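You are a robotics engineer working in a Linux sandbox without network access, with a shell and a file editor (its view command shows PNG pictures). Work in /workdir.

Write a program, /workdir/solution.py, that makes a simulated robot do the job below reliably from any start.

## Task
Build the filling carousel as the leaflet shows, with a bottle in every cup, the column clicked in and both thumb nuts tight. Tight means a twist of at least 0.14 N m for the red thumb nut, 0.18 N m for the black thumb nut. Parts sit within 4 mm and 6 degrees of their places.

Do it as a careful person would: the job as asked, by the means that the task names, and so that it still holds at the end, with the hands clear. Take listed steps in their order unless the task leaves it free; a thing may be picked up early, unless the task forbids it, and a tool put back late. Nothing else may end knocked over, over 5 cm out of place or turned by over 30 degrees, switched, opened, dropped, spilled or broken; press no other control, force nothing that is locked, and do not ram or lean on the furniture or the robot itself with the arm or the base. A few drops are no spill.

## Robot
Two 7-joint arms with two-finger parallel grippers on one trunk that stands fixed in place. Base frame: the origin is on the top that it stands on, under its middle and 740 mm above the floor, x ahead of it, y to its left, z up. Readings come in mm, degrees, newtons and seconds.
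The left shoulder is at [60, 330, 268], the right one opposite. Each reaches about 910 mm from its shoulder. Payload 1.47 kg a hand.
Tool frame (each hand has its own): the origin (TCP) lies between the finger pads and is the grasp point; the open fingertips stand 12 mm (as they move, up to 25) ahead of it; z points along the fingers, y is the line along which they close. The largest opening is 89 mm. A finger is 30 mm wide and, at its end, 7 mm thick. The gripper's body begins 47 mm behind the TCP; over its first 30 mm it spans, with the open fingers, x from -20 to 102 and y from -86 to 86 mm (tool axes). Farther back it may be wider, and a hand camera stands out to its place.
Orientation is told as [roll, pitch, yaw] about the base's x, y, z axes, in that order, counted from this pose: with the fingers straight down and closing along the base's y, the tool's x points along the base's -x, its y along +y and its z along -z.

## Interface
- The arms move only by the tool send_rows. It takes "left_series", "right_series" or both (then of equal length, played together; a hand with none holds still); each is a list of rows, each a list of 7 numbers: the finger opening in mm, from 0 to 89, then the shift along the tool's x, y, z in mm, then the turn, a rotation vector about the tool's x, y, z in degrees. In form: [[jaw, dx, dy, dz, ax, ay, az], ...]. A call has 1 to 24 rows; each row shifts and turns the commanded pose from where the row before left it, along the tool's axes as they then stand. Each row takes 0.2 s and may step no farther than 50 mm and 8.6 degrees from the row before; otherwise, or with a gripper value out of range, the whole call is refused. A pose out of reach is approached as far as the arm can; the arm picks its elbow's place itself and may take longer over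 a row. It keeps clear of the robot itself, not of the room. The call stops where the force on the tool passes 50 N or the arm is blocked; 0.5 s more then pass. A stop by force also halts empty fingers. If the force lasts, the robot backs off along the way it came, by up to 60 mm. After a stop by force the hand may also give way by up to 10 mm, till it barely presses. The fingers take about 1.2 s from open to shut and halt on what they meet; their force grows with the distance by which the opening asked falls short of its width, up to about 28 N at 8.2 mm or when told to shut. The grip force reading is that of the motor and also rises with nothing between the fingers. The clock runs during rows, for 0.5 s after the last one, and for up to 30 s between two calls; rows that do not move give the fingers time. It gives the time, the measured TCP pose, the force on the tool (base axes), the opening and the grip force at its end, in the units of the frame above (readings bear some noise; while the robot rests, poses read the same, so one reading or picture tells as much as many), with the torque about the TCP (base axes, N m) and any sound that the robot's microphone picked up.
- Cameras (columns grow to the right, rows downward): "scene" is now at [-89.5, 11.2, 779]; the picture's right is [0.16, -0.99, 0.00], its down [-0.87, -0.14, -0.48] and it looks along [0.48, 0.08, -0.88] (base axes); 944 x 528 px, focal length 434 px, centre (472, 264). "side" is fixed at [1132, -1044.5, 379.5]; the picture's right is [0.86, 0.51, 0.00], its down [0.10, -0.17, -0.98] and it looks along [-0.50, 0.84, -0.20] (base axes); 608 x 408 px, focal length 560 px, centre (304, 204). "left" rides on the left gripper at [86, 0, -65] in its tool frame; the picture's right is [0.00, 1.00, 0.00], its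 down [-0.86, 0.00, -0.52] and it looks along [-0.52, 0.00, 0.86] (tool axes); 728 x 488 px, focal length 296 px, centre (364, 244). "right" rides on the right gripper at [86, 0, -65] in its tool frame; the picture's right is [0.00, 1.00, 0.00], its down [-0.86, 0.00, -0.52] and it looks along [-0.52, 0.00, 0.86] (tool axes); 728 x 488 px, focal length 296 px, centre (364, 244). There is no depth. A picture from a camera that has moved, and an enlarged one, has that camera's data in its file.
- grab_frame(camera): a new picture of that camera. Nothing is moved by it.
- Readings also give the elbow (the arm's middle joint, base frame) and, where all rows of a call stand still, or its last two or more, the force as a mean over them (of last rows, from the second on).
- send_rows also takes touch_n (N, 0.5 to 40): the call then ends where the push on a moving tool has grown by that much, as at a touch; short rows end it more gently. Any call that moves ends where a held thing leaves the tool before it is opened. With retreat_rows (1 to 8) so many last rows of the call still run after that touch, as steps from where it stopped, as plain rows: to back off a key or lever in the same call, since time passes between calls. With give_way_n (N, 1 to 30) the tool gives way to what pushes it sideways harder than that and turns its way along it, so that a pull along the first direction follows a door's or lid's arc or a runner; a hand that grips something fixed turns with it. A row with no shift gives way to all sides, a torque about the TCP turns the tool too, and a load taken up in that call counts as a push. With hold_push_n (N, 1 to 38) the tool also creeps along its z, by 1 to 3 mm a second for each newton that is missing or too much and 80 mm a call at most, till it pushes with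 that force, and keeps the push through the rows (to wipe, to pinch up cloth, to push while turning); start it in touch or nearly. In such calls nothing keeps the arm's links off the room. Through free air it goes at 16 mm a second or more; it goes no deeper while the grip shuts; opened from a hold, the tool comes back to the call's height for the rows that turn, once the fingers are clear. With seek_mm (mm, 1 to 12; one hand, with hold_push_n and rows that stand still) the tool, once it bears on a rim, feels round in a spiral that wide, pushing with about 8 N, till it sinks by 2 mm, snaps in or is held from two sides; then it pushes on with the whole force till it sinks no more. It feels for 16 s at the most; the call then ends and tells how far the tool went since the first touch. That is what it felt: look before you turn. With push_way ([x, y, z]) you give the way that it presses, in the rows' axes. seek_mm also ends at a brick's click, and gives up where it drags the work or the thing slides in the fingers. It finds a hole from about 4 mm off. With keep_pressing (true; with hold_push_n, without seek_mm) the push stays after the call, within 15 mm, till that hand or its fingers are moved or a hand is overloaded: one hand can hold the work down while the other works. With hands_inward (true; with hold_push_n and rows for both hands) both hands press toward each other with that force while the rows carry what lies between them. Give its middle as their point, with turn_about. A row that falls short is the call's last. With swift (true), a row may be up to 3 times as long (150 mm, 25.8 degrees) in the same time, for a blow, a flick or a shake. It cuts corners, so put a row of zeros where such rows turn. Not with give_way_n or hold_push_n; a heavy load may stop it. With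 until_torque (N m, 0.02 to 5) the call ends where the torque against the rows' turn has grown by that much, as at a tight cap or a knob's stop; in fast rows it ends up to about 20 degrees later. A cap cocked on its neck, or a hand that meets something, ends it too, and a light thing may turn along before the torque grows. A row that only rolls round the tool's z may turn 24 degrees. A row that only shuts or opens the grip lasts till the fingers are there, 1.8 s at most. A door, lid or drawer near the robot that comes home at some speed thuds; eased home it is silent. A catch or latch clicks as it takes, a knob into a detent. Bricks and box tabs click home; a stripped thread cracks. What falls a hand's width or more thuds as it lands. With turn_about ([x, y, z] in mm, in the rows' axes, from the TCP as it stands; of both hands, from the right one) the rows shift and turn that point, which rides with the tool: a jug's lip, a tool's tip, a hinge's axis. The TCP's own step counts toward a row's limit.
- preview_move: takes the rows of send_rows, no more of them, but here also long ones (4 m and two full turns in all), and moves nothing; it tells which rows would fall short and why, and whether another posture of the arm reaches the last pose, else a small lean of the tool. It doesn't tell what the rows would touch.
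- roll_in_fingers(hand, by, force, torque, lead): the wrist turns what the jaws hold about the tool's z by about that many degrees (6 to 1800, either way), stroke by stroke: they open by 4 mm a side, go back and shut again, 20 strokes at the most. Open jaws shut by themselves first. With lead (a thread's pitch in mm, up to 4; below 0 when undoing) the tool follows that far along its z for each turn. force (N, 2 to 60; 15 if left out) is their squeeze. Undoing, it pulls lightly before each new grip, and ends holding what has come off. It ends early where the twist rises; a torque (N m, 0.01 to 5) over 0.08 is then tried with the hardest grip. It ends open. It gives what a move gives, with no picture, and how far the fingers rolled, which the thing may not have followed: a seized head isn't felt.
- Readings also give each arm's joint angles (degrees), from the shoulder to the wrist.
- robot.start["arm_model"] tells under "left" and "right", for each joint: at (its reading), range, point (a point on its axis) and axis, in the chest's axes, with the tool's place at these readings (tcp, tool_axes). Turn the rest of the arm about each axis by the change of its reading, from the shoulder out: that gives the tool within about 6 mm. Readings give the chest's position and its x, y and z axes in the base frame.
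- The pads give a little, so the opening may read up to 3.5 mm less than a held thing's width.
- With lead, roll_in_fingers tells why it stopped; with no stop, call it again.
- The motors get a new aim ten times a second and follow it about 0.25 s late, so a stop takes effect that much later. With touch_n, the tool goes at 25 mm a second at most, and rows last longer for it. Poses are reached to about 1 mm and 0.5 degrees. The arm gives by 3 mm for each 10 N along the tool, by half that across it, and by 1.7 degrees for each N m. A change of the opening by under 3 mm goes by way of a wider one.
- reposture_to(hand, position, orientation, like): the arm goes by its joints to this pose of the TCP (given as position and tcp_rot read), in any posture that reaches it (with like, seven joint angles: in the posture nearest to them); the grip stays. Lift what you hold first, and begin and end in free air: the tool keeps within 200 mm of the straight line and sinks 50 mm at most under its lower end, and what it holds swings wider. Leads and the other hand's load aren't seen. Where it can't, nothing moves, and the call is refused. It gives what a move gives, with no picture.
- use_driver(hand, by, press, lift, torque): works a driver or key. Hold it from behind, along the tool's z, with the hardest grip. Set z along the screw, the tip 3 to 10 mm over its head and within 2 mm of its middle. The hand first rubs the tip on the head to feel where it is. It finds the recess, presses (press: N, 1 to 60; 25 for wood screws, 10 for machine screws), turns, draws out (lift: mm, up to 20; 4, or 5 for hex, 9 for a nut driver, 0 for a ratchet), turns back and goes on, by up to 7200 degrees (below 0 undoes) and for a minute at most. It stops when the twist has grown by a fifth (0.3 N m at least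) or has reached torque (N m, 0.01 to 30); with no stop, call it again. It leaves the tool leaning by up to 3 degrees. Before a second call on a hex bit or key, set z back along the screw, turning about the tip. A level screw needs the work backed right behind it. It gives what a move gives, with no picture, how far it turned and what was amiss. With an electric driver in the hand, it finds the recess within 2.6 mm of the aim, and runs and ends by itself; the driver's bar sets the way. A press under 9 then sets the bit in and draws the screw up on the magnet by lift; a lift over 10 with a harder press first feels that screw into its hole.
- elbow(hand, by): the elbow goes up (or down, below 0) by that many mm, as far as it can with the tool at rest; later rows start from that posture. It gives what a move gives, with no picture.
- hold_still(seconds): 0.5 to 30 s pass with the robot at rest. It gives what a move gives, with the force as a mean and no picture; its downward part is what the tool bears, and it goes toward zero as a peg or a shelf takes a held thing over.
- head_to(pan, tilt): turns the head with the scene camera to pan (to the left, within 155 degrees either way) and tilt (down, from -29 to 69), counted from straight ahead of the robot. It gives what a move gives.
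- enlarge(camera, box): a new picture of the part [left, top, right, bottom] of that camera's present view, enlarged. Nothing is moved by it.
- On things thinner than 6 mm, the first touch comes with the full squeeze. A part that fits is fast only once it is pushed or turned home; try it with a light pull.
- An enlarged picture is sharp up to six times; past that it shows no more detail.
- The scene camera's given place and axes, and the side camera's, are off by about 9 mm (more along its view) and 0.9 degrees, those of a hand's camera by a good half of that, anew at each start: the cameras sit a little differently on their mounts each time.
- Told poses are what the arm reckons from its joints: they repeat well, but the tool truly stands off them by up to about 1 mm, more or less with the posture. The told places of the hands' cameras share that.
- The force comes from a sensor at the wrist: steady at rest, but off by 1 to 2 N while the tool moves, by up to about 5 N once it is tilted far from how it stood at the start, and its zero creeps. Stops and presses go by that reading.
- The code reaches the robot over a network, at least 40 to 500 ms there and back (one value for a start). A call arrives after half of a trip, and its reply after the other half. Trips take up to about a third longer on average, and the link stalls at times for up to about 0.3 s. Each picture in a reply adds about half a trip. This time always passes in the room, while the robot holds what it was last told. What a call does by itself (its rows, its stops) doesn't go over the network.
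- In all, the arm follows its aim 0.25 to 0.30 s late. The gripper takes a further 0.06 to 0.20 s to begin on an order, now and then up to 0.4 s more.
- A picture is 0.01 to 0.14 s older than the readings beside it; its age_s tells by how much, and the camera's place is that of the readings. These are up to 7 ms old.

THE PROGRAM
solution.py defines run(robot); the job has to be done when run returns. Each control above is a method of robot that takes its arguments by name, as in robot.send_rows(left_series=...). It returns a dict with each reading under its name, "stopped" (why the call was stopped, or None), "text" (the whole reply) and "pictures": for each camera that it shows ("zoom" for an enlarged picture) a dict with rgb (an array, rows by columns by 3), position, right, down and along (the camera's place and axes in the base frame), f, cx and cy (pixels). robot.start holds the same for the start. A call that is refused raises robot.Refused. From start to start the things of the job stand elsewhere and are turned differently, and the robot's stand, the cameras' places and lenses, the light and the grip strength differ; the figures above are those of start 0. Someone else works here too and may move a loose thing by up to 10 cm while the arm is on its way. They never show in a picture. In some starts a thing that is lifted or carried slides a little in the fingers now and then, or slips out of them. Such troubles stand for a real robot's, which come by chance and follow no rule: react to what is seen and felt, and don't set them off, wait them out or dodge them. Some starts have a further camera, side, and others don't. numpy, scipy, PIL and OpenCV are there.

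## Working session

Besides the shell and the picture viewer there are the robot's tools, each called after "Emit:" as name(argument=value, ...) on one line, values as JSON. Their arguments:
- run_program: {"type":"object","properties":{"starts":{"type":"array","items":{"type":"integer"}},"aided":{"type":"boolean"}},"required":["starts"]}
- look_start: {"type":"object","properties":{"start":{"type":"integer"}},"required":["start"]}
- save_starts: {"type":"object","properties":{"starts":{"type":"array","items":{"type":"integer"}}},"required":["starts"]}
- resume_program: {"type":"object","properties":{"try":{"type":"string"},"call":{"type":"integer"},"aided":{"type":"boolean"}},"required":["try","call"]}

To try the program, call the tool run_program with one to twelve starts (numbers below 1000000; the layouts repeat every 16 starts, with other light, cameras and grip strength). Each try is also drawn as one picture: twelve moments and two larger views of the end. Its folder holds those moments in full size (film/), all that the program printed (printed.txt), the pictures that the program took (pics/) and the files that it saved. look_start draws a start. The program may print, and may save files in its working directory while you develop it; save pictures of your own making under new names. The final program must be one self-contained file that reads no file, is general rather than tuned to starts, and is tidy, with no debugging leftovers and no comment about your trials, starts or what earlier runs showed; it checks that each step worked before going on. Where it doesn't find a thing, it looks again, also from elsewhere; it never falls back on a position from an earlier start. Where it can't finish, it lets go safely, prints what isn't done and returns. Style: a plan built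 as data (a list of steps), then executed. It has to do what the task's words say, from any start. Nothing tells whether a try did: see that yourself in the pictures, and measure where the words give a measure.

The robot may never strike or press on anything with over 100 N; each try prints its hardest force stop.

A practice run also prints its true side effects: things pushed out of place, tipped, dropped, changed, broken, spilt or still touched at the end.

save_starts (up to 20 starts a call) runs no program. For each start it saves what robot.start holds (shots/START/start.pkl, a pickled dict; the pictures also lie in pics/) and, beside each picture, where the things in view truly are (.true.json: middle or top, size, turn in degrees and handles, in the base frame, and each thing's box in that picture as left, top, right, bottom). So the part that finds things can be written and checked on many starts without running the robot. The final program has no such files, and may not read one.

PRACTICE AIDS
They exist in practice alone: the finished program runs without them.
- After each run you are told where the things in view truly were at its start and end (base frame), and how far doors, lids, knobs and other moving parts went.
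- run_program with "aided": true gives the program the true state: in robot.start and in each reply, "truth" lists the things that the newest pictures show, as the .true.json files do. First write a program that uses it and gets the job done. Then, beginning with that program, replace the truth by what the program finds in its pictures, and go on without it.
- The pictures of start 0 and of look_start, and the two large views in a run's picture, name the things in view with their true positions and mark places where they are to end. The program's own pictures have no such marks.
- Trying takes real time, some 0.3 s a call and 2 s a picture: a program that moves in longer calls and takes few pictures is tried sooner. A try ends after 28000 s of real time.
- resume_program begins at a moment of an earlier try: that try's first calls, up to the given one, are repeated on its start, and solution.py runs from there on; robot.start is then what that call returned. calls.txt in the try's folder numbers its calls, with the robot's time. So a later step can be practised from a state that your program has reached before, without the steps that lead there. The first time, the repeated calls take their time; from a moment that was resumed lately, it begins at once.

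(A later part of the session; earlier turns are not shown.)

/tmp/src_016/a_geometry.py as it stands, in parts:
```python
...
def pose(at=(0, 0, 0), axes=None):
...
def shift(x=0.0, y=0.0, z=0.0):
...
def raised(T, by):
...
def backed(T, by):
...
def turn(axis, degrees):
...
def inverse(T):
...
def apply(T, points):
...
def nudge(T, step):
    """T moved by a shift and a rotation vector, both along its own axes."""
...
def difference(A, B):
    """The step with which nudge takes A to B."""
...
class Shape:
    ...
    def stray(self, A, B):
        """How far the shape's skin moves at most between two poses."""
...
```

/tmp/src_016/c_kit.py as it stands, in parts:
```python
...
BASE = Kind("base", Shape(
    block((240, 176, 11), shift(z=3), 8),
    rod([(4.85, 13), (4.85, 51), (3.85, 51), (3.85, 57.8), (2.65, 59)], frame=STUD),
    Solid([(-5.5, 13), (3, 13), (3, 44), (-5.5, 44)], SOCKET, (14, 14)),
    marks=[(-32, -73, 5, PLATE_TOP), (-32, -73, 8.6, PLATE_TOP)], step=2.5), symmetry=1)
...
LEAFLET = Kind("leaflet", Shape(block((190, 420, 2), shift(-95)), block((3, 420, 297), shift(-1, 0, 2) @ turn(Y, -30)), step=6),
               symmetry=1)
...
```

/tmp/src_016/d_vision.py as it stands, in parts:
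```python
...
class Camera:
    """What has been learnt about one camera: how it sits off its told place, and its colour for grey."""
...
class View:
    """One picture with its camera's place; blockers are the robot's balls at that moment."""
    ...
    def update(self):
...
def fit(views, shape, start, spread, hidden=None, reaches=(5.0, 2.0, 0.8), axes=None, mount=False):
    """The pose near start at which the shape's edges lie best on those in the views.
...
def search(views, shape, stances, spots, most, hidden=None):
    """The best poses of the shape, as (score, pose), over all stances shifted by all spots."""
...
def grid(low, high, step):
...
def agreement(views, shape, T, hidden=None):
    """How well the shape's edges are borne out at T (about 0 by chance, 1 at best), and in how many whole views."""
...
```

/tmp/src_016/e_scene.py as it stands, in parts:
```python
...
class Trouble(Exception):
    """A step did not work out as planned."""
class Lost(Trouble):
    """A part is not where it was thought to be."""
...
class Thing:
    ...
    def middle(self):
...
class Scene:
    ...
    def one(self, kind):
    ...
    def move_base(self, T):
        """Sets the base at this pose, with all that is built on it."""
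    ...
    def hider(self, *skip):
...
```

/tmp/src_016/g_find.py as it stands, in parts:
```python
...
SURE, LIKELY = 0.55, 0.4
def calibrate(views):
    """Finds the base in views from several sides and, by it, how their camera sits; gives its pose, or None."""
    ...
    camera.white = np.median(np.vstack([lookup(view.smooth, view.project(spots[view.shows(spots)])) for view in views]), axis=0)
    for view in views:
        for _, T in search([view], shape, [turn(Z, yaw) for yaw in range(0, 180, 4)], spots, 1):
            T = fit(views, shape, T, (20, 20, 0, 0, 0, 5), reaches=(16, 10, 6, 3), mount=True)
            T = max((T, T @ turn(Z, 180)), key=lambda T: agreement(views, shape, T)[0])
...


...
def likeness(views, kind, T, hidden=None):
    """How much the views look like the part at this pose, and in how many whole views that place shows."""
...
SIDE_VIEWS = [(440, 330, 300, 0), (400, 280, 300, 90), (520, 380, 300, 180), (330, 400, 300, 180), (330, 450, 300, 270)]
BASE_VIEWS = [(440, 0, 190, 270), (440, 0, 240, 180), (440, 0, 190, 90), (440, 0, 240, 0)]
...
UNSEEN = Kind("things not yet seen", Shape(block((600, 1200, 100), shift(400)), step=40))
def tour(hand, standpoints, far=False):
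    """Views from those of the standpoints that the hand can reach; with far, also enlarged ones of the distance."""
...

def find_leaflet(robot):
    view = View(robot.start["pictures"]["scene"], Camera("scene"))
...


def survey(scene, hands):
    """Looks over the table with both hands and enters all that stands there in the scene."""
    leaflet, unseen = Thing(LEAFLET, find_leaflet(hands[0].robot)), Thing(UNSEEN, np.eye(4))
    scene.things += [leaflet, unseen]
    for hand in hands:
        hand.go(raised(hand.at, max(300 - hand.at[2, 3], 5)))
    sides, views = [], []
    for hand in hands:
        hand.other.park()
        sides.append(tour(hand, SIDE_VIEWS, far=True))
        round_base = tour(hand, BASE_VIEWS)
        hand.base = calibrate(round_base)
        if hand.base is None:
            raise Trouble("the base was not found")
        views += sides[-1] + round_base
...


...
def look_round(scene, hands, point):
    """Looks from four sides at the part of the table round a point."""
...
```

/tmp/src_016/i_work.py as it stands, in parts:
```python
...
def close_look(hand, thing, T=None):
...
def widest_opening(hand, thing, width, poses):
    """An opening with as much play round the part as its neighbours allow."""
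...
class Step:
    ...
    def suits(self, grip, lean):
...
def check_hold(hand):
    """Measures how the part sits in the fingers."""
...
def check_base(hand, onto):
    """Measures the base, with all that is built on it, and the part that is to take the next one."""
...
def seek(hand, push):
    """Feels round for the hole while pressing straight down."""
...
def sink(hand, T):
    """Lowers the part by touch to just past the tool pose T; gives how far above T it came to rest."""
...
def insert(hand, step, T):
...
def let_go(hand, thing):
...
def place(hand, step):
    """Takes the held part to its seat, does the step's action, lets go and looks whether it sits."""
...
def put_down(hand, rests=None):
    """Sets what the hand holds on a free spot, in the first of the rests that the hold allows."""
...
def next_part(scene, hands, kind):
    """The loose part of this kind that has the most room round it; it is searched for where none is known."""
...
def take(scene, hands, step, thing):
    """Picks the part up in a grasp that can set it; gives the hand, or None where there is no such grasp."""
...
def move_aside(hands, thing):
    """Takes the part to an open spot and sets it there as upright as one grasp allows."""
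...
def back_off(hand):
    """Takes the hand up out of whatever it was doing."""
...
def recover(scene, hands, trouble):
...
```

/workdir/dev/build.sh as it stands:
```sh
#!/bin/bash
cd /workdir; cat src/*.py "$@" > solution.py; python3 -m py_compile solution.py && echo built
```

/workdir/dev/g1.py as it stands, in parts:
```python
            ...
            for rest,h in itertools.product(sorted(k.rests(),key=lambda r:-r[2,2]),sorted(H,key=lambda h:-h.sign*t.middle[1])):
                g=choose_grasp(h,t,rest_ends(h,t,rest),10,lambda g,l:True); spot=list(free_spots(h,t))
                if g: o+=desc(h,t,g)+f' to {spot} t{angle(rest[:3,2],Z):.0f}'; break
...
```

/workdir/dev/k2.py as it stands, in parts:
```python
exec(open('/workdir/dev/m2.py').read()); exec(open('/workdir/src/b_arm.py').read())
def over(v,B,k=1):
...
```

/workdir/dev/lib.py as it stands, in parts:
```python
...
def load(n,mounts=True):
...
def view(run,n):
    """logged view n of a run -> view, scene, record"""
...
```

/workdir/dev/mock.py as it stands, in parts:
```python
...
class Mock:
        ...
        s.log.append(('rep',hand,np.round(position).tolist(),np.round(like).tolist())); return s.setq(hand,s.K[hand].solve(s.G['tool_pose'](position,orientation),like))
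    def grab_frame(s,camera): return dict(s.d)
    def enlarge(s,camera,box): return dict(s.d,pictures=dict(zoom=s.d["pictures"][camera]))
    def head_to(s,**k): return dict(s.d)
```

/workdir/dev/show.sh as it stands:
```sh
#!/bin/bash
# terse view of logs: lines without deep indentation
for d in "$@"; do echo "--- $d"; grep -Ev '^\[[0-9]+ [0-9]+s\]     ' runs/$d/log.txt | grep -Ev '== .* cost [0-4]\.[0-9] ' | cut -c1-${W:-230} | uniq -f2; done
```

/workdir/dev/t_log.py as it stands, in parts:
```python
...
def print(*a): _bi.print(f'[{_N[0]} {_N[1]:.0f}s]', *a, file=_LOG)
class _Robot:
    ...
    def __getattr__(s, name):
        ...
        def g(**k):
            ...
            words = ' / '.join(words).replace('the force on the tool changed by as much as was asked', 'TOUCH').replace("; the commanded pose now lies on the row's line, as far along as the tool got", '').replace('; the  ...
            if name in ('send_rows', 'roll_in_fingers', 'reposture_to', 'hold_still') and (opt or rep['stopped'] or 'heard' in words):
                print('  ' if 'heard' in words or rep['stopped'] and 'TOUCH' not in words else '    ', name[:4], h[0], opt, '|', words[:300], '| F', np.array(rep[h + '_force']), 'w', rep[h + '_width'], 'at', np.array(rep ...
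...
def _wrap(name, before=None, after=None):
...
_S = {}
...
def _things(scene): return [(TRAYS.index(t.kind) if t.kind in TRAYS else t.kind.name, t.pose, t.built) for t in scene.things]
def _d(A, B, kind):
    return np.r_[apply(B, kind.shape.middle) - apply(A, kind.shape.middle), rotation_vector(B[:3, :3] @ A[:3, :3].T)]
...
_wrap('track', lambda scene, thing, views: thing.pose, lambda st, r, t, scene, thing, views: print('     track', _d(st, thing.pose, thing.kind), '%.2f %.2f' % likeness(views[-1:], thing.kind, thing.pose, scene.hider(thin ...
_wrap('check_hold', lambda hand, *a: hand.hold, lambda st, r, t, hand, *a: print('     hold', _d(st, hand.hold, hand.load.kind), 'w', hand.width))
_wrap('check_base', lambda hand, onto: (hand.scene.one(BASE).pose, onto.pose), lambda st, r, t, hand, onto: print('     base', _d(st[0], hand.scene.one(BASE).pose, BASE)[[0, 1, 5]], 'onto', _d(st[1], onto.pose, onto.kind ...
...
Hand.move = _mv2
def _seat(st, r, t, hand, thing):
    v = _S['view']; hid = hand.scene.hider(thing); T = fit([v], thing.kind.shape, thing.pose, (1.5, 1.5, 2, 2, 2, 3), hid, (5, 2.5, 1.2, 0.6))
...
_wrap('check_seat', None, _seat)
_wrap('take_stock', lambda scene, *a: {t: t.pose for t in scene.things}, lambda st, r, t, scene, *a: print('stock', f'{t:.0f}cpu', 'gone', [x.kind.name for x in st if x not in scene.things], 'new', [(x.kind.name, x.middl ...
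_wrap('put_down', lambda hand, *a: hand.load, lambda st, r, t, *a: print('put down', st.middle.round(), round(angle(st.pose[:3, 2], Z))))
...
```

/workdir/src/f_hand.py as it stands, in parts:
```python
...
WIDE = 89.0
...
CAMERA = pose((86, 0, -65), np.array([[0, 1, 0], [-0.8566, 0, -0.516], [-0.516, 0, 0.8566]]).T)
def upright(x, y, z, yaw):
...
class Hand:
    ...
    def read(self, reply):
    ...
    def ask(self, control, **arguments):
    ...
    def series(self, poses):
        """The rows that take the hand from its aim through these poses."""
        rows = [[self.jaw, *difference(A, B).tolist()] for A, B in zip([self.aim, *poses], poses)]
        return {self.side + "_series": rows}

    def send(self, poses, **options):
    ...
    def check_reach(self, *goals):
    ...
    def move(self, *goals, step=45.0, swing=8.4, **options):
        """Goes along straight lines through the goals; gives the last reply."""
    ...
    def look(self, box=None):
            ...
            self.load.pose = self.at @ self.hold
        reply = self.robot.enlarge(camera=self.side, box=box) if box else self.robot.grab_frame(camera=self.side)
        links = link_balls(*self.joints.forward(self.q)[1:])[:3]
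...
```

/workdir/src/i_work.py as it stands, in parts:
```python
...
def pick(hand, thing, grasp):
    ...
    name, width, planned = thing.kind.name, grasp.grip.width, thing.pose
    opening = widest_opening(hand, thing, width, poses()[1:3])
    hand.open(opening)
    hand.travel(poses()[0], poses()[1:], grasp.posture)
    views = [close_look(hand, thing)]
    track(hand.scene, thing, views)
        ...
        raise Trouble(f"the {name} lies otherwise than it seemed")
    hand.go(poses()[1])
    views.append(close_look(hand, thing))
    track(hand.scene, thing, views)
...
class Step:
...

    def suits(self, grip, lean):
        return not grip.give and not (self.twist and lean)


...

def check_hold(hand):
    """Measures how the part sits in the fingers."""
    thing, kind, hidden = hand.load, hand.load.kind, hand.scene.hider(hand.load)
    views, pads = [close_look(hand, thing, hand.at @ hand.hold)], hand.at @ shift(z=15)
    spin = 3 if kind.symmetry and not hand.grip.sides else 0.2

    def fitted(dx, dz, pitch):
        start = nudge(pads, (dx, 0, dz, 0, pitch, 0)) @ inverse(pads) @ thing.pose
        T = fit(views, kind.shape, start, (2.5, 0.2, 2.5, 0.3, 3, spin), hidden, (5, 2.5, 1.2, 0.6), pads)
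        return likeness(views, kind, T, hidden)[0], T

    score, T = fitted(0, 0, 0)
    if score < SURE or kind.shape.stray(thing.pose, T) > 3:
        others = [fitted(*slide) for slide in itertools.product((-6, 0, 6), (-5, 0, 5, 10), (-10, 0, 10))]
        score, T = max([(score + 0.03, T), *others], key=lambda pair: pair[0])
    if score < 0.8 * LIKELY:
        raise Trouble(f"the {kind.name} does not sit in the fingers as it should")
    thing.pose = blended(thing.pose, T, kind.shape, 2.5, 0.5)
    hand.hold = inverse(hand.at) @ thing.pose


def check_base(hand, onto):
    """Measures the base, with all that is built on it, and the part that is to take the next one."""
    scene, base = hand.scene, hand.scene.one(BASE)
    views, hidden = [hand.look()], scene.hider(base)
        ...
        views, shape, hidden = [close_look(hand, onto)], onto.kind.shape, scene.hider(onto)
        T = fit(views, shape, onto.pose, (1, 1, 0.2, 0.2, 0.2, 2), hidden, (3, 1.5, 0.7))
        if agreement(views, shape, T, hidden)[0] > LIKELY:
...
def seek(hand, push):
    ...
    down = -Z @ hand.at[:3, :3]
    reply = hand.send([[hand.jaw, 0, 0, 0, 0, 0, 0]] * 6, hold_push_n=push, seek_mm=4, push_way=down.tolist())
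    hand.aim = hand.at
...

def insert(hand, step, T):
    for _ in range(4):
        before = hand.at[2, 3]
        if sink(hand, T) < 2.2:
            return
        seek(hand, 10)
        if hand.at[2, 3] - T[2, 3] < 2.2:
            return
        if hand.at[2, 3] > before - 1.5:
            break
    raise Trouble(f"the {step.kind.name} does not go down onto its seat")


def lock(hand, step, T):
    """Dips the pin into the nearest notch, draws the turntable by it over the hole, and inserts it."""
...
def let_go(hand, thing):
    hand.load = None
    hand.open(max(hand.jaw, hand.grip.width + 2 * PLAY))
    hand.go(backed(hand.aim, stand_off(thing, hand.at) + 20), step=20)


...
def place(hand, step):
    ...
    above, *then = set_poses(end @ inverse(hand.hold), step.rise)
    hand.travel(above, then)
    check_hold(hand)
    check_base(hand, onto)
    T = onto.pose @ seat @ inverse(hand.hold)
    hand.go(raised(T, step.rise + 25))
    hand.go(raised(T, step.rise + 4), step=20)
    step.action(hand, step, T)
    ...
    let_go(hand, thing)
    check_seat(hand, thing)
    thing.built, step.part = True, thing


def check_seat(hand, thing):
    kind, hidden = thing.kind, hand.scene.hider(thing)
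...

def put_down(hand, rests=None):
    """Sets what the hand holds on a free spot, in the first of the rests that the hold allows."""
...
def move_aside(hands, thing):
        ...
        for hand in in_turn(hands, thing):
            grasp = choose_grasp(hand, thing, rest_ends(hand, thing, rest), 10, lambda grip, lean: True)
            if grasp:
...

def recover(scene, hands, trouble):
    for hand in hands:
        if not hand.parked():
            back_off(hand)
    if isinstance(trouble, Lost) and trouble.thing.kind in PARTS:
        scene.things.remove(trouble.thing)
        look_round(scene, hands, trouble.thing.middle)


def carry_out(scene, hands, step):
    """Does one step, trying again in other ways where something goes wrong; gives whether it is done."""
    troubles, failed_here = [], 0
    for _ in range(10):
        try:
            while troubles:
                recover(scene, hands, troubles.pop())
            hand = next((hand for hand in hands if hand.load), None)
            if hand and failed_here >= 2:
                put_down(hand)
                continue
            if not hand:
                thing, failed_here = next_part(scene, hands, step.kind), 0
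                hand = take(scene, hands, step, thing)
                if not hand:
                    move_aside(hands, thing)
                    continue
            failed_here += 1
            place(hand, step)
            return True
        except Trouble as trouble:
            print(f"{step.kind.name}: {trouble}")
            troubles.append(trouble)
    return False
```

```bash
cd /workdir; python3 - <<'EOF'
def sub(f,a,b,n=1):
    s=open(f).read(); assert s.count(a)>=1,(f,a); assert n==0 or s.count(a)==n,(f,a,s.count(a)); open(f,'w').write(s.replace(a,b))
def cut(f,a,b,new):
    s=open(f).read(); i=s.index(a); j=s.index(b,i) if b else len(s); open(f,'w').write(s[:i]+new+s[j:])
B='src/b_arm.py'; F='src/f_hand.py'; G='src/g_find.py'; H='src/h_grasp.py'; I='src/i_work.py'; J='src/j_plan.py'
sub(F,'*difference(A, B).tolist()]','*difference(A, B).round(4).tolist()]')
sub(F,'''        reply = self.robot.enlarge(camera=self.side, box=box) if box else self.robot.grab_frame(camera=self.side)''','''        reply = self.ask("enlarge", camera=self.side, box=box) if box else self.ask("grab_frame", camera=self.side)''')
# ---- looking
cut(G,'def find_leaflet','    for view in views:\n        view.update()\n    scene.things.remove(unseen)','''def views_round(hand, point, radius, distance, yaws=(0, 90, 180, 270)):
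    """Views of a ball from those sides that the hand can reach."""
    views = []
    if not hand.load:
        hand.open(WIDE)
    for yaw in yaws:
        T = upright(0, 0, 0, yaw * hand.sign)
        with suppress(Trouble):
            hand.travel(shift(*(point - apply(T @ CAMERA, distance * Z))) @ T)
            views.append(hand.look(hand.box_round(point, radius)))
    return views


def find_leaflet(robot):
    """The pose of the leaflet's stand, from the head's camera."""
    stances, picture = [turn(Z, yaw) for yaw in np.arange(-6, 6.1, 1.5)], robot.start["pictures"]["scene"]
    for pan in (0, 15, -15):
        views = [View(picture, Camera("scene"))]
        for _, T in search(views, LEAFLET.shape, stances, grid((200, -170), (330, 170), 4), 1):
            T = fit(views, LEAFLET.shape, T, (20, 20, 0.5, 0.3, 0.3, 5), reaches=(10, 5, 3))
            if agreement(views, LEAFLET.shape, T)[0] > 0.5 * LIKELY:
                return T
        robot.head_to(pan=pan, tilt=62)
        picture = robot.grab_frame(camera="scene")["pictures"]["scene"]
    raise Trouble("the leaflet's stand was not found")


def meet_base(hand):
    """Finds the base with this hand, and gives the views that it took."""
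    views = []
    for aside in (0, 70, -70):
        views += tour(hand, [(x, y + aside, z, yaw) for x, y, z, yaw in BASE_VIEWS])
        hand.base = calibrate(views) if views else None
        if hand.base is not None:
            return views
    raise Trouble("the base was not found")


def survey(scene, hands):
    """Looks over the table with both hands and enters all that stands there in the scene."""
    leaflet, unseen = Thing(LEAFLET, find_leaflet(hands[0].robot)), Thing(UNSEEN, np.eye(4))
    scene.things += [leaflet, unseen]
    for hand in hands:
        hand.go(raised(hand.at, max(300 - hand.at[2, 3], 5)))
    sides, views = [], []
    for hand in hands:
        hand.other.park()
        sides.append(tour(hand, SIDE_VIEWS, far=True))
        views += sides[-1] + meet_base(hand)
''')
open(G,'a').write('''

def find_base_again(scene, hand):
    """Looks for the base round where it stood, and moves all that is built on it along."""
    base = scene.one(BASE)
    hand.other.park()
    views = views_round(hand, base.middle, 250, 420)
    stances = [shift(*-base.pose[:3, 3]) @ base.pose @ turn(Z, yaw) for yaw in range(-45, 46, 3)]
    found = search(views, BASE.shape, stances, grid(base.pose[:2, 3] - 120, base.pose[:2, 3] + 120, 4), 4) if views else []
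    poses = [fit(views, BASE.shape, T, (15, 15, 0, 0, 0, 4), reaches=(8, 4, 2, 1)) for _, T in found]
    T = max(poses, key=lambda T: agreement(views, BASE.shape, T)[0], default=None)
    if T is None or agreement(views, BASE.shape, T)[0] < 0.8 * LIKELY:
        raise Lost("the base was not found again", base)
    hand.other.base = T @ inverse(hand.base) @ hand.other.base
    hand.base = T
    scene.move_base(T)
''')
# ---- work
sub(I,'''    opening = widest_opening(hand, thing, width, poses()[1:3])
    hand.open(opening)
''','''    opening = widest_opening(hand, thing, width, poses()[1:3])
    hand.tried.append(poses()[2])
    hand.open(opening)
''')
sub(I,'''    hand.go(poses()[1])
    views''','''    hand.check_reach(*poses()[1:])
    hand.go(poses()[1])
    views''')
sub(I,'''    def suits(self, grip, lean):
        return not grip.give and not (self.twist and lean)
''','''    def suits(self, grip, tools):
        """Which tool poses in the part's frame will do: a nut has to be held along its axis."""
        along = (tools[..., 2, 2] < -0.999) & (np.linalg.norm(tools[..., :2, 3], axis=-1) < 2)
        return (along | (not self.twist)) & (not grip.give)
''')
cut(I,'def check_hold','def check_base','''def check_hold(hand):
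    """Measures how the part sits in the fingers; gives how far it has slid."""
    thing, kind, hidden = hand.load, hand.load.kind, hand.scene.hider(hand.load)
    views, pads = [close_look(hand, thing, hand.at @ hand.hold)], hand.at @ shift(z=15)
    spin = 3 if kind.symmetry and not hand.grip.sides else 0.2

    def fitted(leeway, dx=0, dz=0, pitch=0):
        start = nudge(pads, (dx, 0, dz, 0, pitch, 0)) @ inverse(pads) @ thing.pose
        T = fit(views, kind.shape, start, (leeway, 0.2, leeway, 0.3, 1.5 * leeway, spin), hidden, (5, 2.5, 1.2, 0.6), pads)
        return likeness(views, kind, T, hidden)[0], T

    score, T = fitted(0.25)
    still = kind.shape.stray(thing.pose, T) < 1.5
    if score < SURE or not still:
        others = [fitted(2.5, *slide) for slide in itertools.product((-6, 0, 6), (-5, 0, 5, 10), (-10, 0, 10))]
        score, T = max([(score + 0.06 * still, T), *others], key=lambda pair: pair[0])
    if score < 0.8 * LIKELY:
        raise Trouble(f"the {kind.name} does not sit in the fingers as it should")
    slid = kind.shape.stray(thing.pose, T)
    thing.pose, hand.hold = T, inverse(hand.at) @ T
    return slid


''')
sub(I,'''(1, 1, 0.2, 0.2, 0.2, 2), hidden, (3, 1.5, 0.7))''','''(1, 1, 0, 0, 0, 2), hidden, (3, 1.5, 0.7))''')
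sub(I,'''hand.send([[hand.jaw, 0, 0, 0, 0, 0, 0]] * 6, hold''','''hand.send([hand.aim] * 6, hold''')
cut(I,'def insert','def lock','''def insert(hand, step, T):
    """Lowers the part onto its seat, feeling for the way in wherever it bears on a rim."""
    home = min(0.45 * step.rise, 5)
    for _ in range(4):
        before = hand.at[2, 3]
        if sink(hand, T) < home:
            return
        seek(hand, 10)
        if hand.at[2, 3] > before - 1.5:
            break
    raise Trouble(f"the {step.kind.name} does not go down onto its seat")


''')
sub(I,'''    hand.open(max(hand.jaw, hand.grip.width + 2 * PLAY))
    hand.go(backed(hand.aim,''','''    hand.open(max(hand.jaw, hand.grip.width + 2 * PLAY))
    hand.aim = hand.at
    hand.go(backed(hand.aim,''')
sub(I,'''    hand.travel(above, then)
    check_hold(hand)
    check_base(hand, onto)
    T = onto.pose @ seat @ inverse(hand.hold)
    hand.go(raised(T, step.rise + 25))
''','''    hand.tried.append(then[0])
    hand.travel(above, then)
    if check_hold(hand) > 4 or not step.suits(hand.grip, inverse(hand.hold)):
        raise Trouble(f"the {thing.kind.name} has slid in the fingers")
    check_base(hand, onto)
    T = onto.pose @ seat @ inverse(hand.hold)
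    hand.check_reach(*set_poses(T, step.rise))
    hand.go(raised(T, step.rise + 25))
''')
sub(I,'''    check_seat(hand, thing)
    thing.built''','''    if not sits(scene, thing, [close_look(hand, thing)]):
        check_seat(hand, thing)
    thing.built''')
cut(I,'def check_seat','def put_down','''def sits(scene, thing, views):
    """Whether the views bear out that the part is where it belongs."""
    kind, hidden = thing.kind, scene.hider(thing)
    T = fit(views, kind.shape, thing.pose, (0.5, 0.5, 0.25, 0.7, 0.7, 2), hidden, (4, 2, 1, 0.6))
    return likeness(views, kind, T, hidden)[0] > LIKELY and near_enough(kind, thing.pose, T, 2.5, 3)


def near_enough(kind, A, B, distance, degrees):
    off = difference(A @ shift(*kind.shape.middle), B @ shift(*kind.shape.middle))
    return np.linalg.norm(off[:3]) < distance and np.linalg.norm(off[3:]) < degrees


def check_seat(hand, thing):
    """Looks at a doubtful part from all sides."""
    kind, hidden = thing.kind, hand.scene.hider(thing)
    views = views_round(hand, thing.middle, kind.shape.radius + 25, max(200, 370 - thing.middle[2]))
    if not views or sits(hand.scene, thing, views):
        return
    poses = [fit(views, kind.shape, raised(thing.pose, up), (3, 3, 4, 6, 6, 6), hidden, (8, 5, 2.5, 1.2, 0.6)) for up in (0, 6, 12, 18)]
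    T = max(poses, key=lambda T: likeness(views, kind, T, hidden)[0])
    score, seen = likeness(views, kind, T, hidden)
    if score < 0.8 * LIKELY and seen > 0.8:
        raise Lost(f"the {kind.name} is not on its seat", thing)
    if score > LIKELY and not near_enough(kind, thing.pose, T, 4, 5):
        thing.pose = T
        raise Trouble(f"the {kind.name} sits askew")


''')
sub(I,''', 10, lambda grip, lean: True)''',''', 10)''')
cut(I,'def recover',None,'''def recover(scene, hands, trouble):
    """Brings the hands into the open, and finds what was lost."""
    for hand in hands:
        if not hand.parked():
            back_off(hand)
    if isinstance(trouble, Lost) and trouble.thing.kind is BASE:
        find_base_again(scene, max(hands, key=lambda hand: hand.load is not None))
    elif isinstance(trouble, Lost) and trouble.thing in scene.things:
        scene.things.remove(trouble.thing)
        look_round(scene, hands, trouble.thing.middle)


def carry_out(scene, hands, step):
    """Does one step, trying again in other ways where something goes wrong."""
    troubles, said, with_this_hold = [], [], 0
    for hand in hands:
        hand.tried = []
    for _ in range(16):
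        try:
            while troubles:
                recover(scene, hands, troubles.pop())
            hand = next((hand for hand in hands if hand.load), None)
            if hand and with_this_hold >= 3:
                put_down(hand)
                continue
            if not hand:
                thing, with_this_hold = next_part(scene, hands, step.kind), 0
                hand = take(scene, hands, step, thing)
                if not hand:
                    move_aside(hands, thing)
                    continue
            with_this_hold += 1
            return place(hand, step)
        except Trouble as trouble:
            print(f"{step.kind.name}: {trouble}")
            troubles.append(trouble)
            said.append(str(trouble))
            if said.count(said[-1]) > 5:
                break
    raise Trouble(f"the {step.kind.name} could not be built in")


def inspect(scene, hands, plan):
    """Looks over the whole carousel and reopens the steps whose parts have left their seats."""
    hand, base = max(hands, key=lambda hand: not hand.parked()), scene.one(BASE)
    views = views_round(hand, apply(base.pose, (10, 0, 90)), 135, 350)
    scene.move_base(fit(views, BASE.shape, base.pose, (3, 3, 0, 0, 0, 1), scene.hider(base), (5, 2.5, 1.2)) if views else base.pose)
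    for step in plan:
        thing = step.part
        shows = agreement(views, step.kind.shape, thing.pose, scene.hider(thing))[1] > 1
        if shows and not sits(scene, thing, views):
            try:
                check_seat(hand, thing)
            except Trouble as trouble:
                print(f"{step.kind.name}: {trouble}")
                thing.built, step.part = False, None
                recover(scene, hands, trouble)


def leave(hands):
    """Sets down what is still held and takes the hands away."""
    for hand in sorted(hands, key=Hand.parked):
        with suppress(Trouble):
            if hand.load:
                back_off(hand)
                put_down(hand)
        with suppress(Trouble):
            if hand.load:
                hand.move(raised(hand.at, -hand.at[2, 3]), touch_n=3)
                let_go(hand, hand.load)
        with suppress(Trouble):
            hand.park()
''')
cut(J,'    survey(scene, hands)',None,'''    try:
        survey(scene, hands)
        for _ in range(3):
            open_steps = [step for step in plan if not step.part]
            for step in open_steps:
                carry_out(scene, hands, step)
            if open_steps:
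                inspect(scene, hands, plan)
    except Trouble as trouble:
        print(f"Giving up: {trouble}")
    leave(hands)
    undone = [step.kind.name for step in plan if not step.part]
    print("Not done: " + ", ".join(undone) if undone else "The carousel is built.")
''')
L='dev/t_log.py'
cut(L,'def _seat','_wrap(\'take_stock\'','''def _seat(st, r, t, scene, thing, views):
    hid = scene.hider(thing); T = fit(views, thing.kind.shape, thing.pose, (0.5, 0.5, 0.25, 0.7, 0.7, 2), hid, (4, 2, 1, 0.6))
    print('     sits' if r else ' DOUBT', thing.kind.name, _d(thing.pose, T, thing.kind), '%.2f %.2f' % likeness(views, thing.kind, T, hid))
_wrap('sits', None, _seat)
_wrap('find_base_again', lambda scene, hand: scene.one(BASE).pose, lambda st, r, t, scene, hand: print('base again', _d(st, scene.one(BASE).pose, BASE)))
''')
sub(L,"print('     hold', _d(st, hand.hold, hand.load.kind), 'w', hand.width))","print('     hold' if r < 1.5 else ' SLID', hand.load.kind.name, _d(st, hand.hold, hand.load.kind), 'w', hand.width, 'gravity', -hand.at[2, :3], '%.2f %.2f' % likeness([_S['view']], hand.load.kind, hand.load.pose, hand.scene.hider(hand.load))))")
sub(L,"            if name in ('send_rows', 'roll","            if 'short' in words: print('  SHORT', name, words[:300])\n            elif name in ('send_rows', 'roll")
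sub('dev/mock.py',"    def grab_frame","    def preview_move(s,**k): return dict(text='')\n    def grab_frame")
sub('dev/g1.py',",10,lambda g,l:True)",",10)")
EOF
cat > /tmp/a.py <<'EOF'
exec(open('/workdir/dev/lib.py').read())
for n in range(16):
    d=pickle.load(open(f'shots/{n}/start.pkl','rb')); r=type('R',(),dict(start=d))(); T=find_leaflet(r); print(n,T[:2,3].round(),round(agreement([View(d['pictures']['scene'],Camera('scene'))],LEAFLET.shape,T)[0],2),end=' | ')
EOF
export OMP_NUM_THREADS=1; python3 /tmp/a.py; (time python3 dev/g1.py 0 1 2 3 4 5 6 7 > /tmp/g1a.txt) 2>&1 | grep real & python3 dev/g1.py 8 9 10 11 12 13 14 15 > /tmp/g1b.txt; wait; echo; cat /tmp/g1a.txt /tmp/g1b.txt
```

```text
0 [251.  34.] 0.65 | 1 [277. -63.] 0.59 | 2 [248.  60.] 0.64 | 3 [250.  21.] 0.66 | 4 [267.  39.] 0.73 | 5 [258.  25.] 0.65 | 6 [257.  49.] 0.65 | 7 [261.  33.] 0.75 | 8 [271.   2.] 0.55 | 9 [253.  47.] 0.66 | 10 [269. -52.] 0.64 | 11 [246.  29.] 0.65 | 12 [247. -71.] 0.57 | 13 [252.  19.] 0.71 | 14 [272.  -6.] 0.64 | 15 [271.  48.] 0.69 | real	4m20.209s

0 red thumb nut aside [ 130. -207.    8.] r c12.1 w27 l45 tip8,13.0 to [array([ 388., -228.,    4.]), array([ 400., -300.,    4.])] t0 6s | bottle l c6.1 w19 l30 tip4,70.0
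1 red thumb nut aside [ 198. -334.    8.] r c7.7 w27 l15 tip0,7.0 to [array([ 400., -288.,    4.]), array([ 436., -216.,    0.])] t0 7s
2 bottle l c6.1 w19 l30 tip4,70.0 | funnel aside [440. 189.  21.] l c5.5 w51 l15 tip0,47.5 to [array([352., 288.,   4.]), array([580., 120.,   0.])] t72 7s
3 
4 
5 black thumb nut aside [ 152. -225.    8.] r c9.2 w27 l30 tip8,10.0 to [array([ 424., -216.,    4.]), array([ 376., -276.,    4.])] t0 6s
6 
7 red thumb nut aside [ 158. -264.    8.] r c8.9 w27 l30 tip8,10.0 to [array([ 412., -216.,    4.]), array([ 412., -288.,    4.])] t0 10s
8 bottle l c6.7 w19 l30 tip4,70.0
9 red thumb nut aside [ 186. -231.    8.] r c8.1 w27 l15 tip4,7.0 to [array([ 388., -228.,    4.]), array([ 436., -168.,    4.])] t0 7s | black thumb nut aside [ 202. -292.    8.] r c6.0 w27 l15 tip4,7.0 to [array([ 388., -228.,    4.]), array([ 436., -168.,    4.])] t0 7s
10 red thumb nut aside [ 205. -353.    9.] r c6.2 w27 l15 tip4,7.0 to [array([ 400., -288.,    4.]), array([ 400., -360.,    4.])] t0 6s
11 
12 
13 strainer l c8.3 w52 l30 tip4,11.5
14 
15 spacer tube aside [ 111. -215.   35.] r c20.3 w31 l60 tip8,37.5 to [array([ 352., -180.,    4.]), array([ 424., -180.,    4.])] t0 46s
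```

```bash
cd /workdir; python3 - <<'EOF'
L='dev/t_log.py'; s=open(L).read()
s=s.replace("def _d(A, B, kind):","""def _err(thing):
    tr = _S['hands'][0].robot.truth
    if not tr: return ''
    tr = tr['things'] if isinstance(tr, dict) else tr
    key = thing.kind.name.replace('funnel arm', 'l arm').replace('funnel', 'r funnel')
    c = [np.array(t['centre']) - thing.middle for t in tr if key in t['name']]
    return 'err ' + str(min(c, key=np.linalg.norm)) if c else ''
def _d(A, B, kind):""")
s=s.replace("'gravity', -hand.at[2, :3],","_err(hand.load), 'g', -hand.at[2, :3],").replace("'%.2f %.2f' % likeness(views, thing.kind, T, hid))","'%.2f %.2f' % likeness(views, thing.kind, T, hid), _err(thing))")
open(L,'w').write(s)
EOF
python3 -c "
import json;print([ (t['name'],list(t)) for t in json.load(open('/workdir/shots/0/pics/000_scene.true.json'))['things']][:3])"; dev/build.sh dev/t_log.py
```

```text
[('carousel base', ['name', 'centre', 'size', 'yaw', 'tilt', 'foot_top_z', 'box']), ('thrust ring', ['name', 'centre', 'size', 'yaw', 'tilt', 'foot_top_z', 'box']), ('turntable', ['name', 'centre', 'size', 'yaw', 'tilt', 'foot_top_z', 'box'])]
built
```

Emit:
run_program(starts=[2,7], aided=true)

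```text
start 2: the program ran to its end; ended at 1119 s after 633 calls; force stops 0; side effects: none; picture: runs/019_start2/film.png
truly, at the start (base frame, mm): carousel base middle [416.0, 29.0, 30.0], turned 97.0 degrees; thrust ring middle [376.0, -328.0, 16.0], turned 90.0 degrees; turntable middle [552.0, -321.0, 27.0], turned -81.0 degrees; index pin middle [594.0, -101.0, 22.0], turned -169.0 degrees; ruled bottle middle [362.0, 223.0, 44.0], turned -11.0 degrees; ruled bottle middle [602.0, 171.0, 40.0], turned 119.0 degrees; ruled bottle middle [339.0, 379.0, 44.0], turned 154.0 degrees; ruled bottle middle [393.0, 462.0, 40.0], turned -136.0 degrees; ruled bottle middle [203.0, 481.0, 40.0], turned -172.0 degrees; ruled bottle middle [218.0, 304.0, 40.0], turned -95.0 degrees; spacer tube middle [587.0, -45.0, 35.0], turned -169.0 degrees; funnel arm middle [556.0, 79.0, 15.0], turned -92.0 degrees; collar funnel middle [440.0, 188.0, 21.0], turned 144.0 degrees; strainer middle [557.0, 380.0, 14.0], turned -11.0 degrees; dust lid middle [482.0, 404.0, 17.0], turned 30.0 degrees; square column middle [307.0, -248.0, 22.0], turned 118.0 degrees
truly, at the end (base frame, mm): carousel base middle [415.0, 28.0, 30.0], turned 97.0 degrees; thrust ring middle [420.0, -4.0, 17.0], turned 88.0 degrees; turntable middle [419.0, -4.0, 34.0], turned -82.0 degrees; index pin middle [490.0, 6.0, 26.0], turned 109.0 degrees; ruled bottle middle [378.0, -36.0, 63.0], turned 3.0 degrees; ruled bottle middle [412.0, 47.0, 63.0], turned 123.0 degrees; ruled bottle middle [426.0, -56.0, 63.0], turned 169.0 degrees; ruled bottle middle [370.0, 16.0, 63.0], turned -155.0 degrees; ruled bottle middle [460.0, 28.0, 63.0], turned -161.0 degrees; ruled bottle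 middle [467.0, -24.0, 63.0], turned -74.0 degrees; spacer tube middle [405.0, 111.0, 85.0], turned -173.0 degrees; funnel arm middle [583.0, 114.0, 10.0], turned 120.0 degrees; collar funnel middle [440.0, 188.0, 21.0], turned 144.0 degrees; strainer middle [557.0, 380.0, 14.0], turned -11.0 degrees; dust lid middle [482.0, 404.0, 17.0], turned 30.0 degrees; square column middle [405.0, 110.0, 87.0], turned 7.0 degrees
calls 633 sim 1119 cpu 180 real 1711 MB 666

start 7: the program ran to its end; ended at 1110 s after 549 calls; force stops 0; side effects: none; picture: runs/019_start7/film.png
truly, at the start (base frame, mm): carousel base middle [392.0, 52.0, 30.0], turned 90.0 degrees; thrust ring middle [370.0, -327.0, 16.0], turned 90.0 degrees; turntable middle [524.0, -286.0, 27.0], turned -18.0 degrees; index pin middle [369.0, -104.0, 22.0], turned -58.0 degrees; ruled bottle middle [188.0, 402.0, 40.0], turned 154.0 degrees; ruled bottle middle [537.0, 402.0, 44.0], turned -69.0 degrees; ruled bottle middle [436.0, 306.0, 44.0], turned -158.0 degrees; ruled bottle middle [490.0, 485.0, 40.0], turned -22.0 degrees; ruled bottle middle [613.0, 352.0, 40.0], turned 83.0 degrees; ruled bottle middle [406.0, 243.0, 44.0], turned 17.0 degrees; spacer tube middle [339.0, -255.0, 39.0], turned -94.0 degrees; funnel arm middle [574.0, 5.0, 15.0], turned 84.0 degrees; collar funnel middle [336.0, 523.0, 29.0], turned -99.0 degrees; strainer middle [235.0, 314.0, 9.0], turned 148.0 degrees; dust lid middle [554.0, 239.0, 17.0], turned 167.0 degrees; square column middle [300.0, -247.0, 22.0], turned -48.0 degrees
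truly, at the end (base frame, mm): carousel base middle [389.0, 51.0, 30.0], turned 91.0 degrees; thrust ring middle [390.0, 19.0, 17.0], turned 96.0 degrees; turntable middle [390.0, 19.0, 34.0], turned -29.0 degrees; index pin middle [463.0, 20.0, 26.0], turned -49.0 degrees; ruled bottle middle [434.0, 46.0, 63.0], turned 158.0 degrees; ruled bottle middle [345.0, -8.0, 63.0], turned -138.0 degrees; ruled bottle middle [391.0, -33.0, 63.0], turned -166.0 degrees; ruled bottle middle [345.0, 43.0, 63.0], turned -49.0 degrees; ruled bottle middle [389.0, 71.0, 63.0], turned 86.0 degrees; ruled bottle middle [436.0, -7.0, 63.0], turned -2.0 degrees; spacer tube middle [324.0, 133.0, 67.0], turned -177.0 degrees; funnel arm middle [268.0, 130.0, 49.0], turned 4.0 degrees; collar funnel middle [336.0, 523.0, 29.0], turned -99.0 degrees; strainer middle [235.0, 314.0, 9.0], turned 148.0 degrees; dust lid middle [554.0, 239.0, 17.0], turned 167.0 degrees; square column middle [322.0, 134.0, 68.0], turned 3.0 degrees
calls 549 sim 1110 cpu 88 real 1976 MB 651
```

```bash
cd /workdir; W=210 dev/show.sh 019_start2 | head -40; W=210 dev/show.sh 019_start7 | head -40
```

```text
--- 019_start2
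[57 86s] survey 47cpu [] [array([ -0.1,  -0.7, -11.3,   0.6,   0. ,  -0.1]), array([-1.7, -6.4, -8.3, -0.7, -0.1,  0.1])]
[94 162s]  SLID turntable [-0.   1.1 -0.4 -0.4 -0.2 -0.2] w 29.7 err [-0.2 -0.5  1. ] g [ 0. -0.  1.] 0.77 0.79
[116 191s]  SLID red thumb nut [ 0.   0.4 -2.5 -0.1  1.9 -0. ] w 27.5  g [ 0. -0.  1.] 0.70 0.70
[124 346s]    roll r torqu=0.17 | fingers rolled: 57.0 / strokes: 3 / stopped: the twist at the wrist rose to the torque asked for | F [ 0.5  0.2 -0.2] w 42.1 at [420.2  -1.5  76.4]
[128 350s]    tighten True [0.29]
[263 513s] == bottle [204. 482.  41.] t0 left cost 6.0 w19.2 slant 30 tip [-3.9 -0.9 70. ] 35cpu
[287 575s] == column [ 308. -246.   22.] t90 right cost 9.5 w16 slant 45 tip [ 4.   0.  62.5] 1cpu
[308 608s]    send r touch=6 | heard: snap / row 1 (right hand): TOUCH | F [ 3.8  1.5 -1.5] w 15.9 at [395.6 109.9  95.3]
[354 688s]    send l  | heard: thud / row 9 (left hand): the held thing left the tool | F [-0.6  0.3  1.1] w 0.0 at [548.   52.6 225.8]
[354 688s] funnel arm: the funnel arm slipped out of the fingers
[368 706s] stock 1cpu gone [] new [('funnel arm', [550.0, 68.0, 16.0], 0)] missing []
[379 721s]    send l  | row 11 (left hand): the held thing left the tool | F [-0.5  0.2  1. ] w 0.0 at [531.5  45.9 225.5]
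[379 721s] funnel arm: the funnel arm slipped out of the fingers
[394 742s] stock 1cpu gone [] new [('funnel arm', [521.0, 47.0, 31.0], 9)] missing []
[397 747s] funnel arm: the funnel arm lies otherwise than it seemed
[399 750s] == funnel arm [522.  50.  36.] t12 left cost 5.2 w25.6 slant 12 tip [-0.  0. 14.] 0cpu
[403 757s] funnel arm: the funnel arm lies otherwise than it seemed
[405 759s] == funnel arm [521.  46.  37.] t9 left cost 6.9 w25.6 slant 9 tip [-0.  0. 14.] 1cpu
[411 765s] funnel arm: the funnel arm is not where it was
[425 782s] stock 16cpu gone [] new [('funnel arm', [523.0, 46.0, 26.0], 165)] missing []
[425 782s] == funnel arm [523.  46.  26.] t165 left None 0cpu
[427 804s] == funnel arm [523.  46.  26.] t165 right None 0cpu
[427 804s] == funnel arm [523.  46.  26.] t165 left None 0cpu
[427 804s] == funnel arm [523.  46.  26.] t165 right None 0cpu
[427 804s] == funnel arm [523.  46.  26.] t165 left None 0cpu
[427 804s] == funnel arm [523.  46.  26.] t165 right None 0cpu
[427 804s] == funnel arm [523.  46.  26.] t165 left None 0cpu
[427 804s] == funnel arm [523.  46.  26.] t165 right None 0cpu
[445 829s] put down [580. 120.   9.] 165
[445 829s] == funnel arm [580. 120.   9.] t165 left None 0cpu
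[447 833s] == funnel arm [580. 120.   9.] t165 right None 0cpu
[447 833s] == funnel arm [580. 120.   9.] t165 left None 0cpu
[447 833s] == funnel arm [580. 120.   9.] t165 right None 0cpu
[447 833s] == funnel arm [580. 120.   9.] t165 left None 0cpu
[447 833s] == funnel arm [580. 120.   9.] t165 right None 0cpu
[447 833s] == funnel arm [580. 120.   9.] t165 left None 0cpu
[447 833s] == funnel arm [580. 120.   9.] t165 right None 0cpu
[460 855s]  SLID funnel arm [-1.   0.7  1.2 -0.1 -2.9  0.2] w 30.0 err [-1.5  0.2  1.2] g [ 0. -0.  1.] 0.69 0.87
[465 861s] put down [343. 274.  12.] 165
--- 019_start7
[59 93s] survey 32cpu [] [array([ 0.6,  3.6, -2.3,  0.2, -0.2, -0.2]), array([-0.1,  7.1, 10.9, -0.7, -0.2, -0.2])]
[101 181s] == red thumb nut [ 158. -265.    8.] t0 right None 0cpu
[104 191s] == red thumb nut [ 158. -265.    8.] t0 left None 1cpu
[104 191s] == red thumb nut [ 158. -265.    8.] t0 right cost 8.9 w27.3 slant 30 tip [-7.3  3.3 10. ] 5cpu
[124 224s] put down [ 412. -215.   12.] 0
[144 396s]    roll r torqu=0.17 | fingers rolled: 85.0 / strokes: 3 / stopped: the twist at the wrist rose to the torque asked for | F [-0.6 -0.1  0. ] w 41.6 at [391.9  20.6  78.5]
[148 401s]    tighten True [0.21]
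[208 486s]    send l  | heard: thud / row 11 (left hand): the held thing left the tool | F [-0.4 -1.1  0.3] w 0.0 at [449.9 236.8 219.3]
[208 486s] bottle: the bottle slipped out of the fingers
[222 505s] stock 6cpu gone [] new [('bottle', [463.0, 385.0, 21.0], 90)] missing []
[244 541s] == bottle [463. 385.  21.] t90 left cost 11.6 w19.2 slant 30 tip [ 4.   0.  74.5] 2cpu
[335 670s] == column [ 301. -246.   22.] t90 right cost 10.2 w16 slant 30 tip [  4.   -0.  117.5] 2cpu
[353 698s]    send r touch=6 | heard: snap / row 1 (right hand): TOUCH | F [-1.1 -0.3 -0.4] w 16.1 at [392.2 117.9 144. ]
[360 722s]  DOUBT column [-1.8 -2.2 -0.3  0.4 -0.1 -0.4] 0.72 0.90 err [-2.8 -2.2 -0.5]
[370 741s]  DOUBT column [-1.9 -2.   0.1 -0.2 -0.1 -0. ] 0.71 3.57 err [-2.8 -2.2 -0.5]
[418 814s] == black thumb nut [ 220. -231.    8.] t0 right None 0cpu
[455 985s]    send l  | heard: pop | F [-0.1 -0.8  0.2] w 28.1 at [388.5 132.7 177.1]
[462 995s]    tighten False [0.04, 0.04, 0.03, 0.04, 0.03, 0.04, 0.04, 0.04, 0.04, 0.04, 0.04, 0.04, 0.03, 0.04, 0.03, 0.02, 0.04, 0.04, 0.03, 0.04]
[486 1022s]    tighten False [0.04, 0.04, 0.04, 0.04, 0.04, 0.04, 0.04, 0.05, 0.04, 0.04, 0.05, 0.05, 0.05, 0.05, 0.02, 0.01, 0.03, 0.03, 0.04, 0.03]
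[509 1048s]    tighten False [0.04, 0.03, 0.04, 0.04, 0.04, 0.04, 0.04, 0.02, 0.04, 0.04, 0.04, 0.04, 0.04, 0.05, 0.03, 0.02, 0.04, 0.04, 0.03, 0.04]
[509 1048s] black thumb nut: the black thumb nut does not come tight
[530 1078s] black thumb nut: the left hand did not get there (out of reach)
[537 1086s]  SLID black thumb nut [ 1.  -0.  -5.2 -0.   4.1 -0. ] w 28.1  g [-0.  0.  1.] 0.59 0.74
[537 1086s] black thumb nut: the black thumb nut has slid in the fingers
[538 1088s] black thumb nut: there is no spot for the black thumb nut
[543 1098s] Giving up: the black thumb nut could not be built in
[547 1104s]    send l  | heard: thud | F [-0.2 -0.3  0.7] w 34.0 at [389.6 132.8 264.8]
[549 1110s] Not done: black thumb nut, funnel, strainer, lid
[549 1110s] END [549, 1109.8]
```

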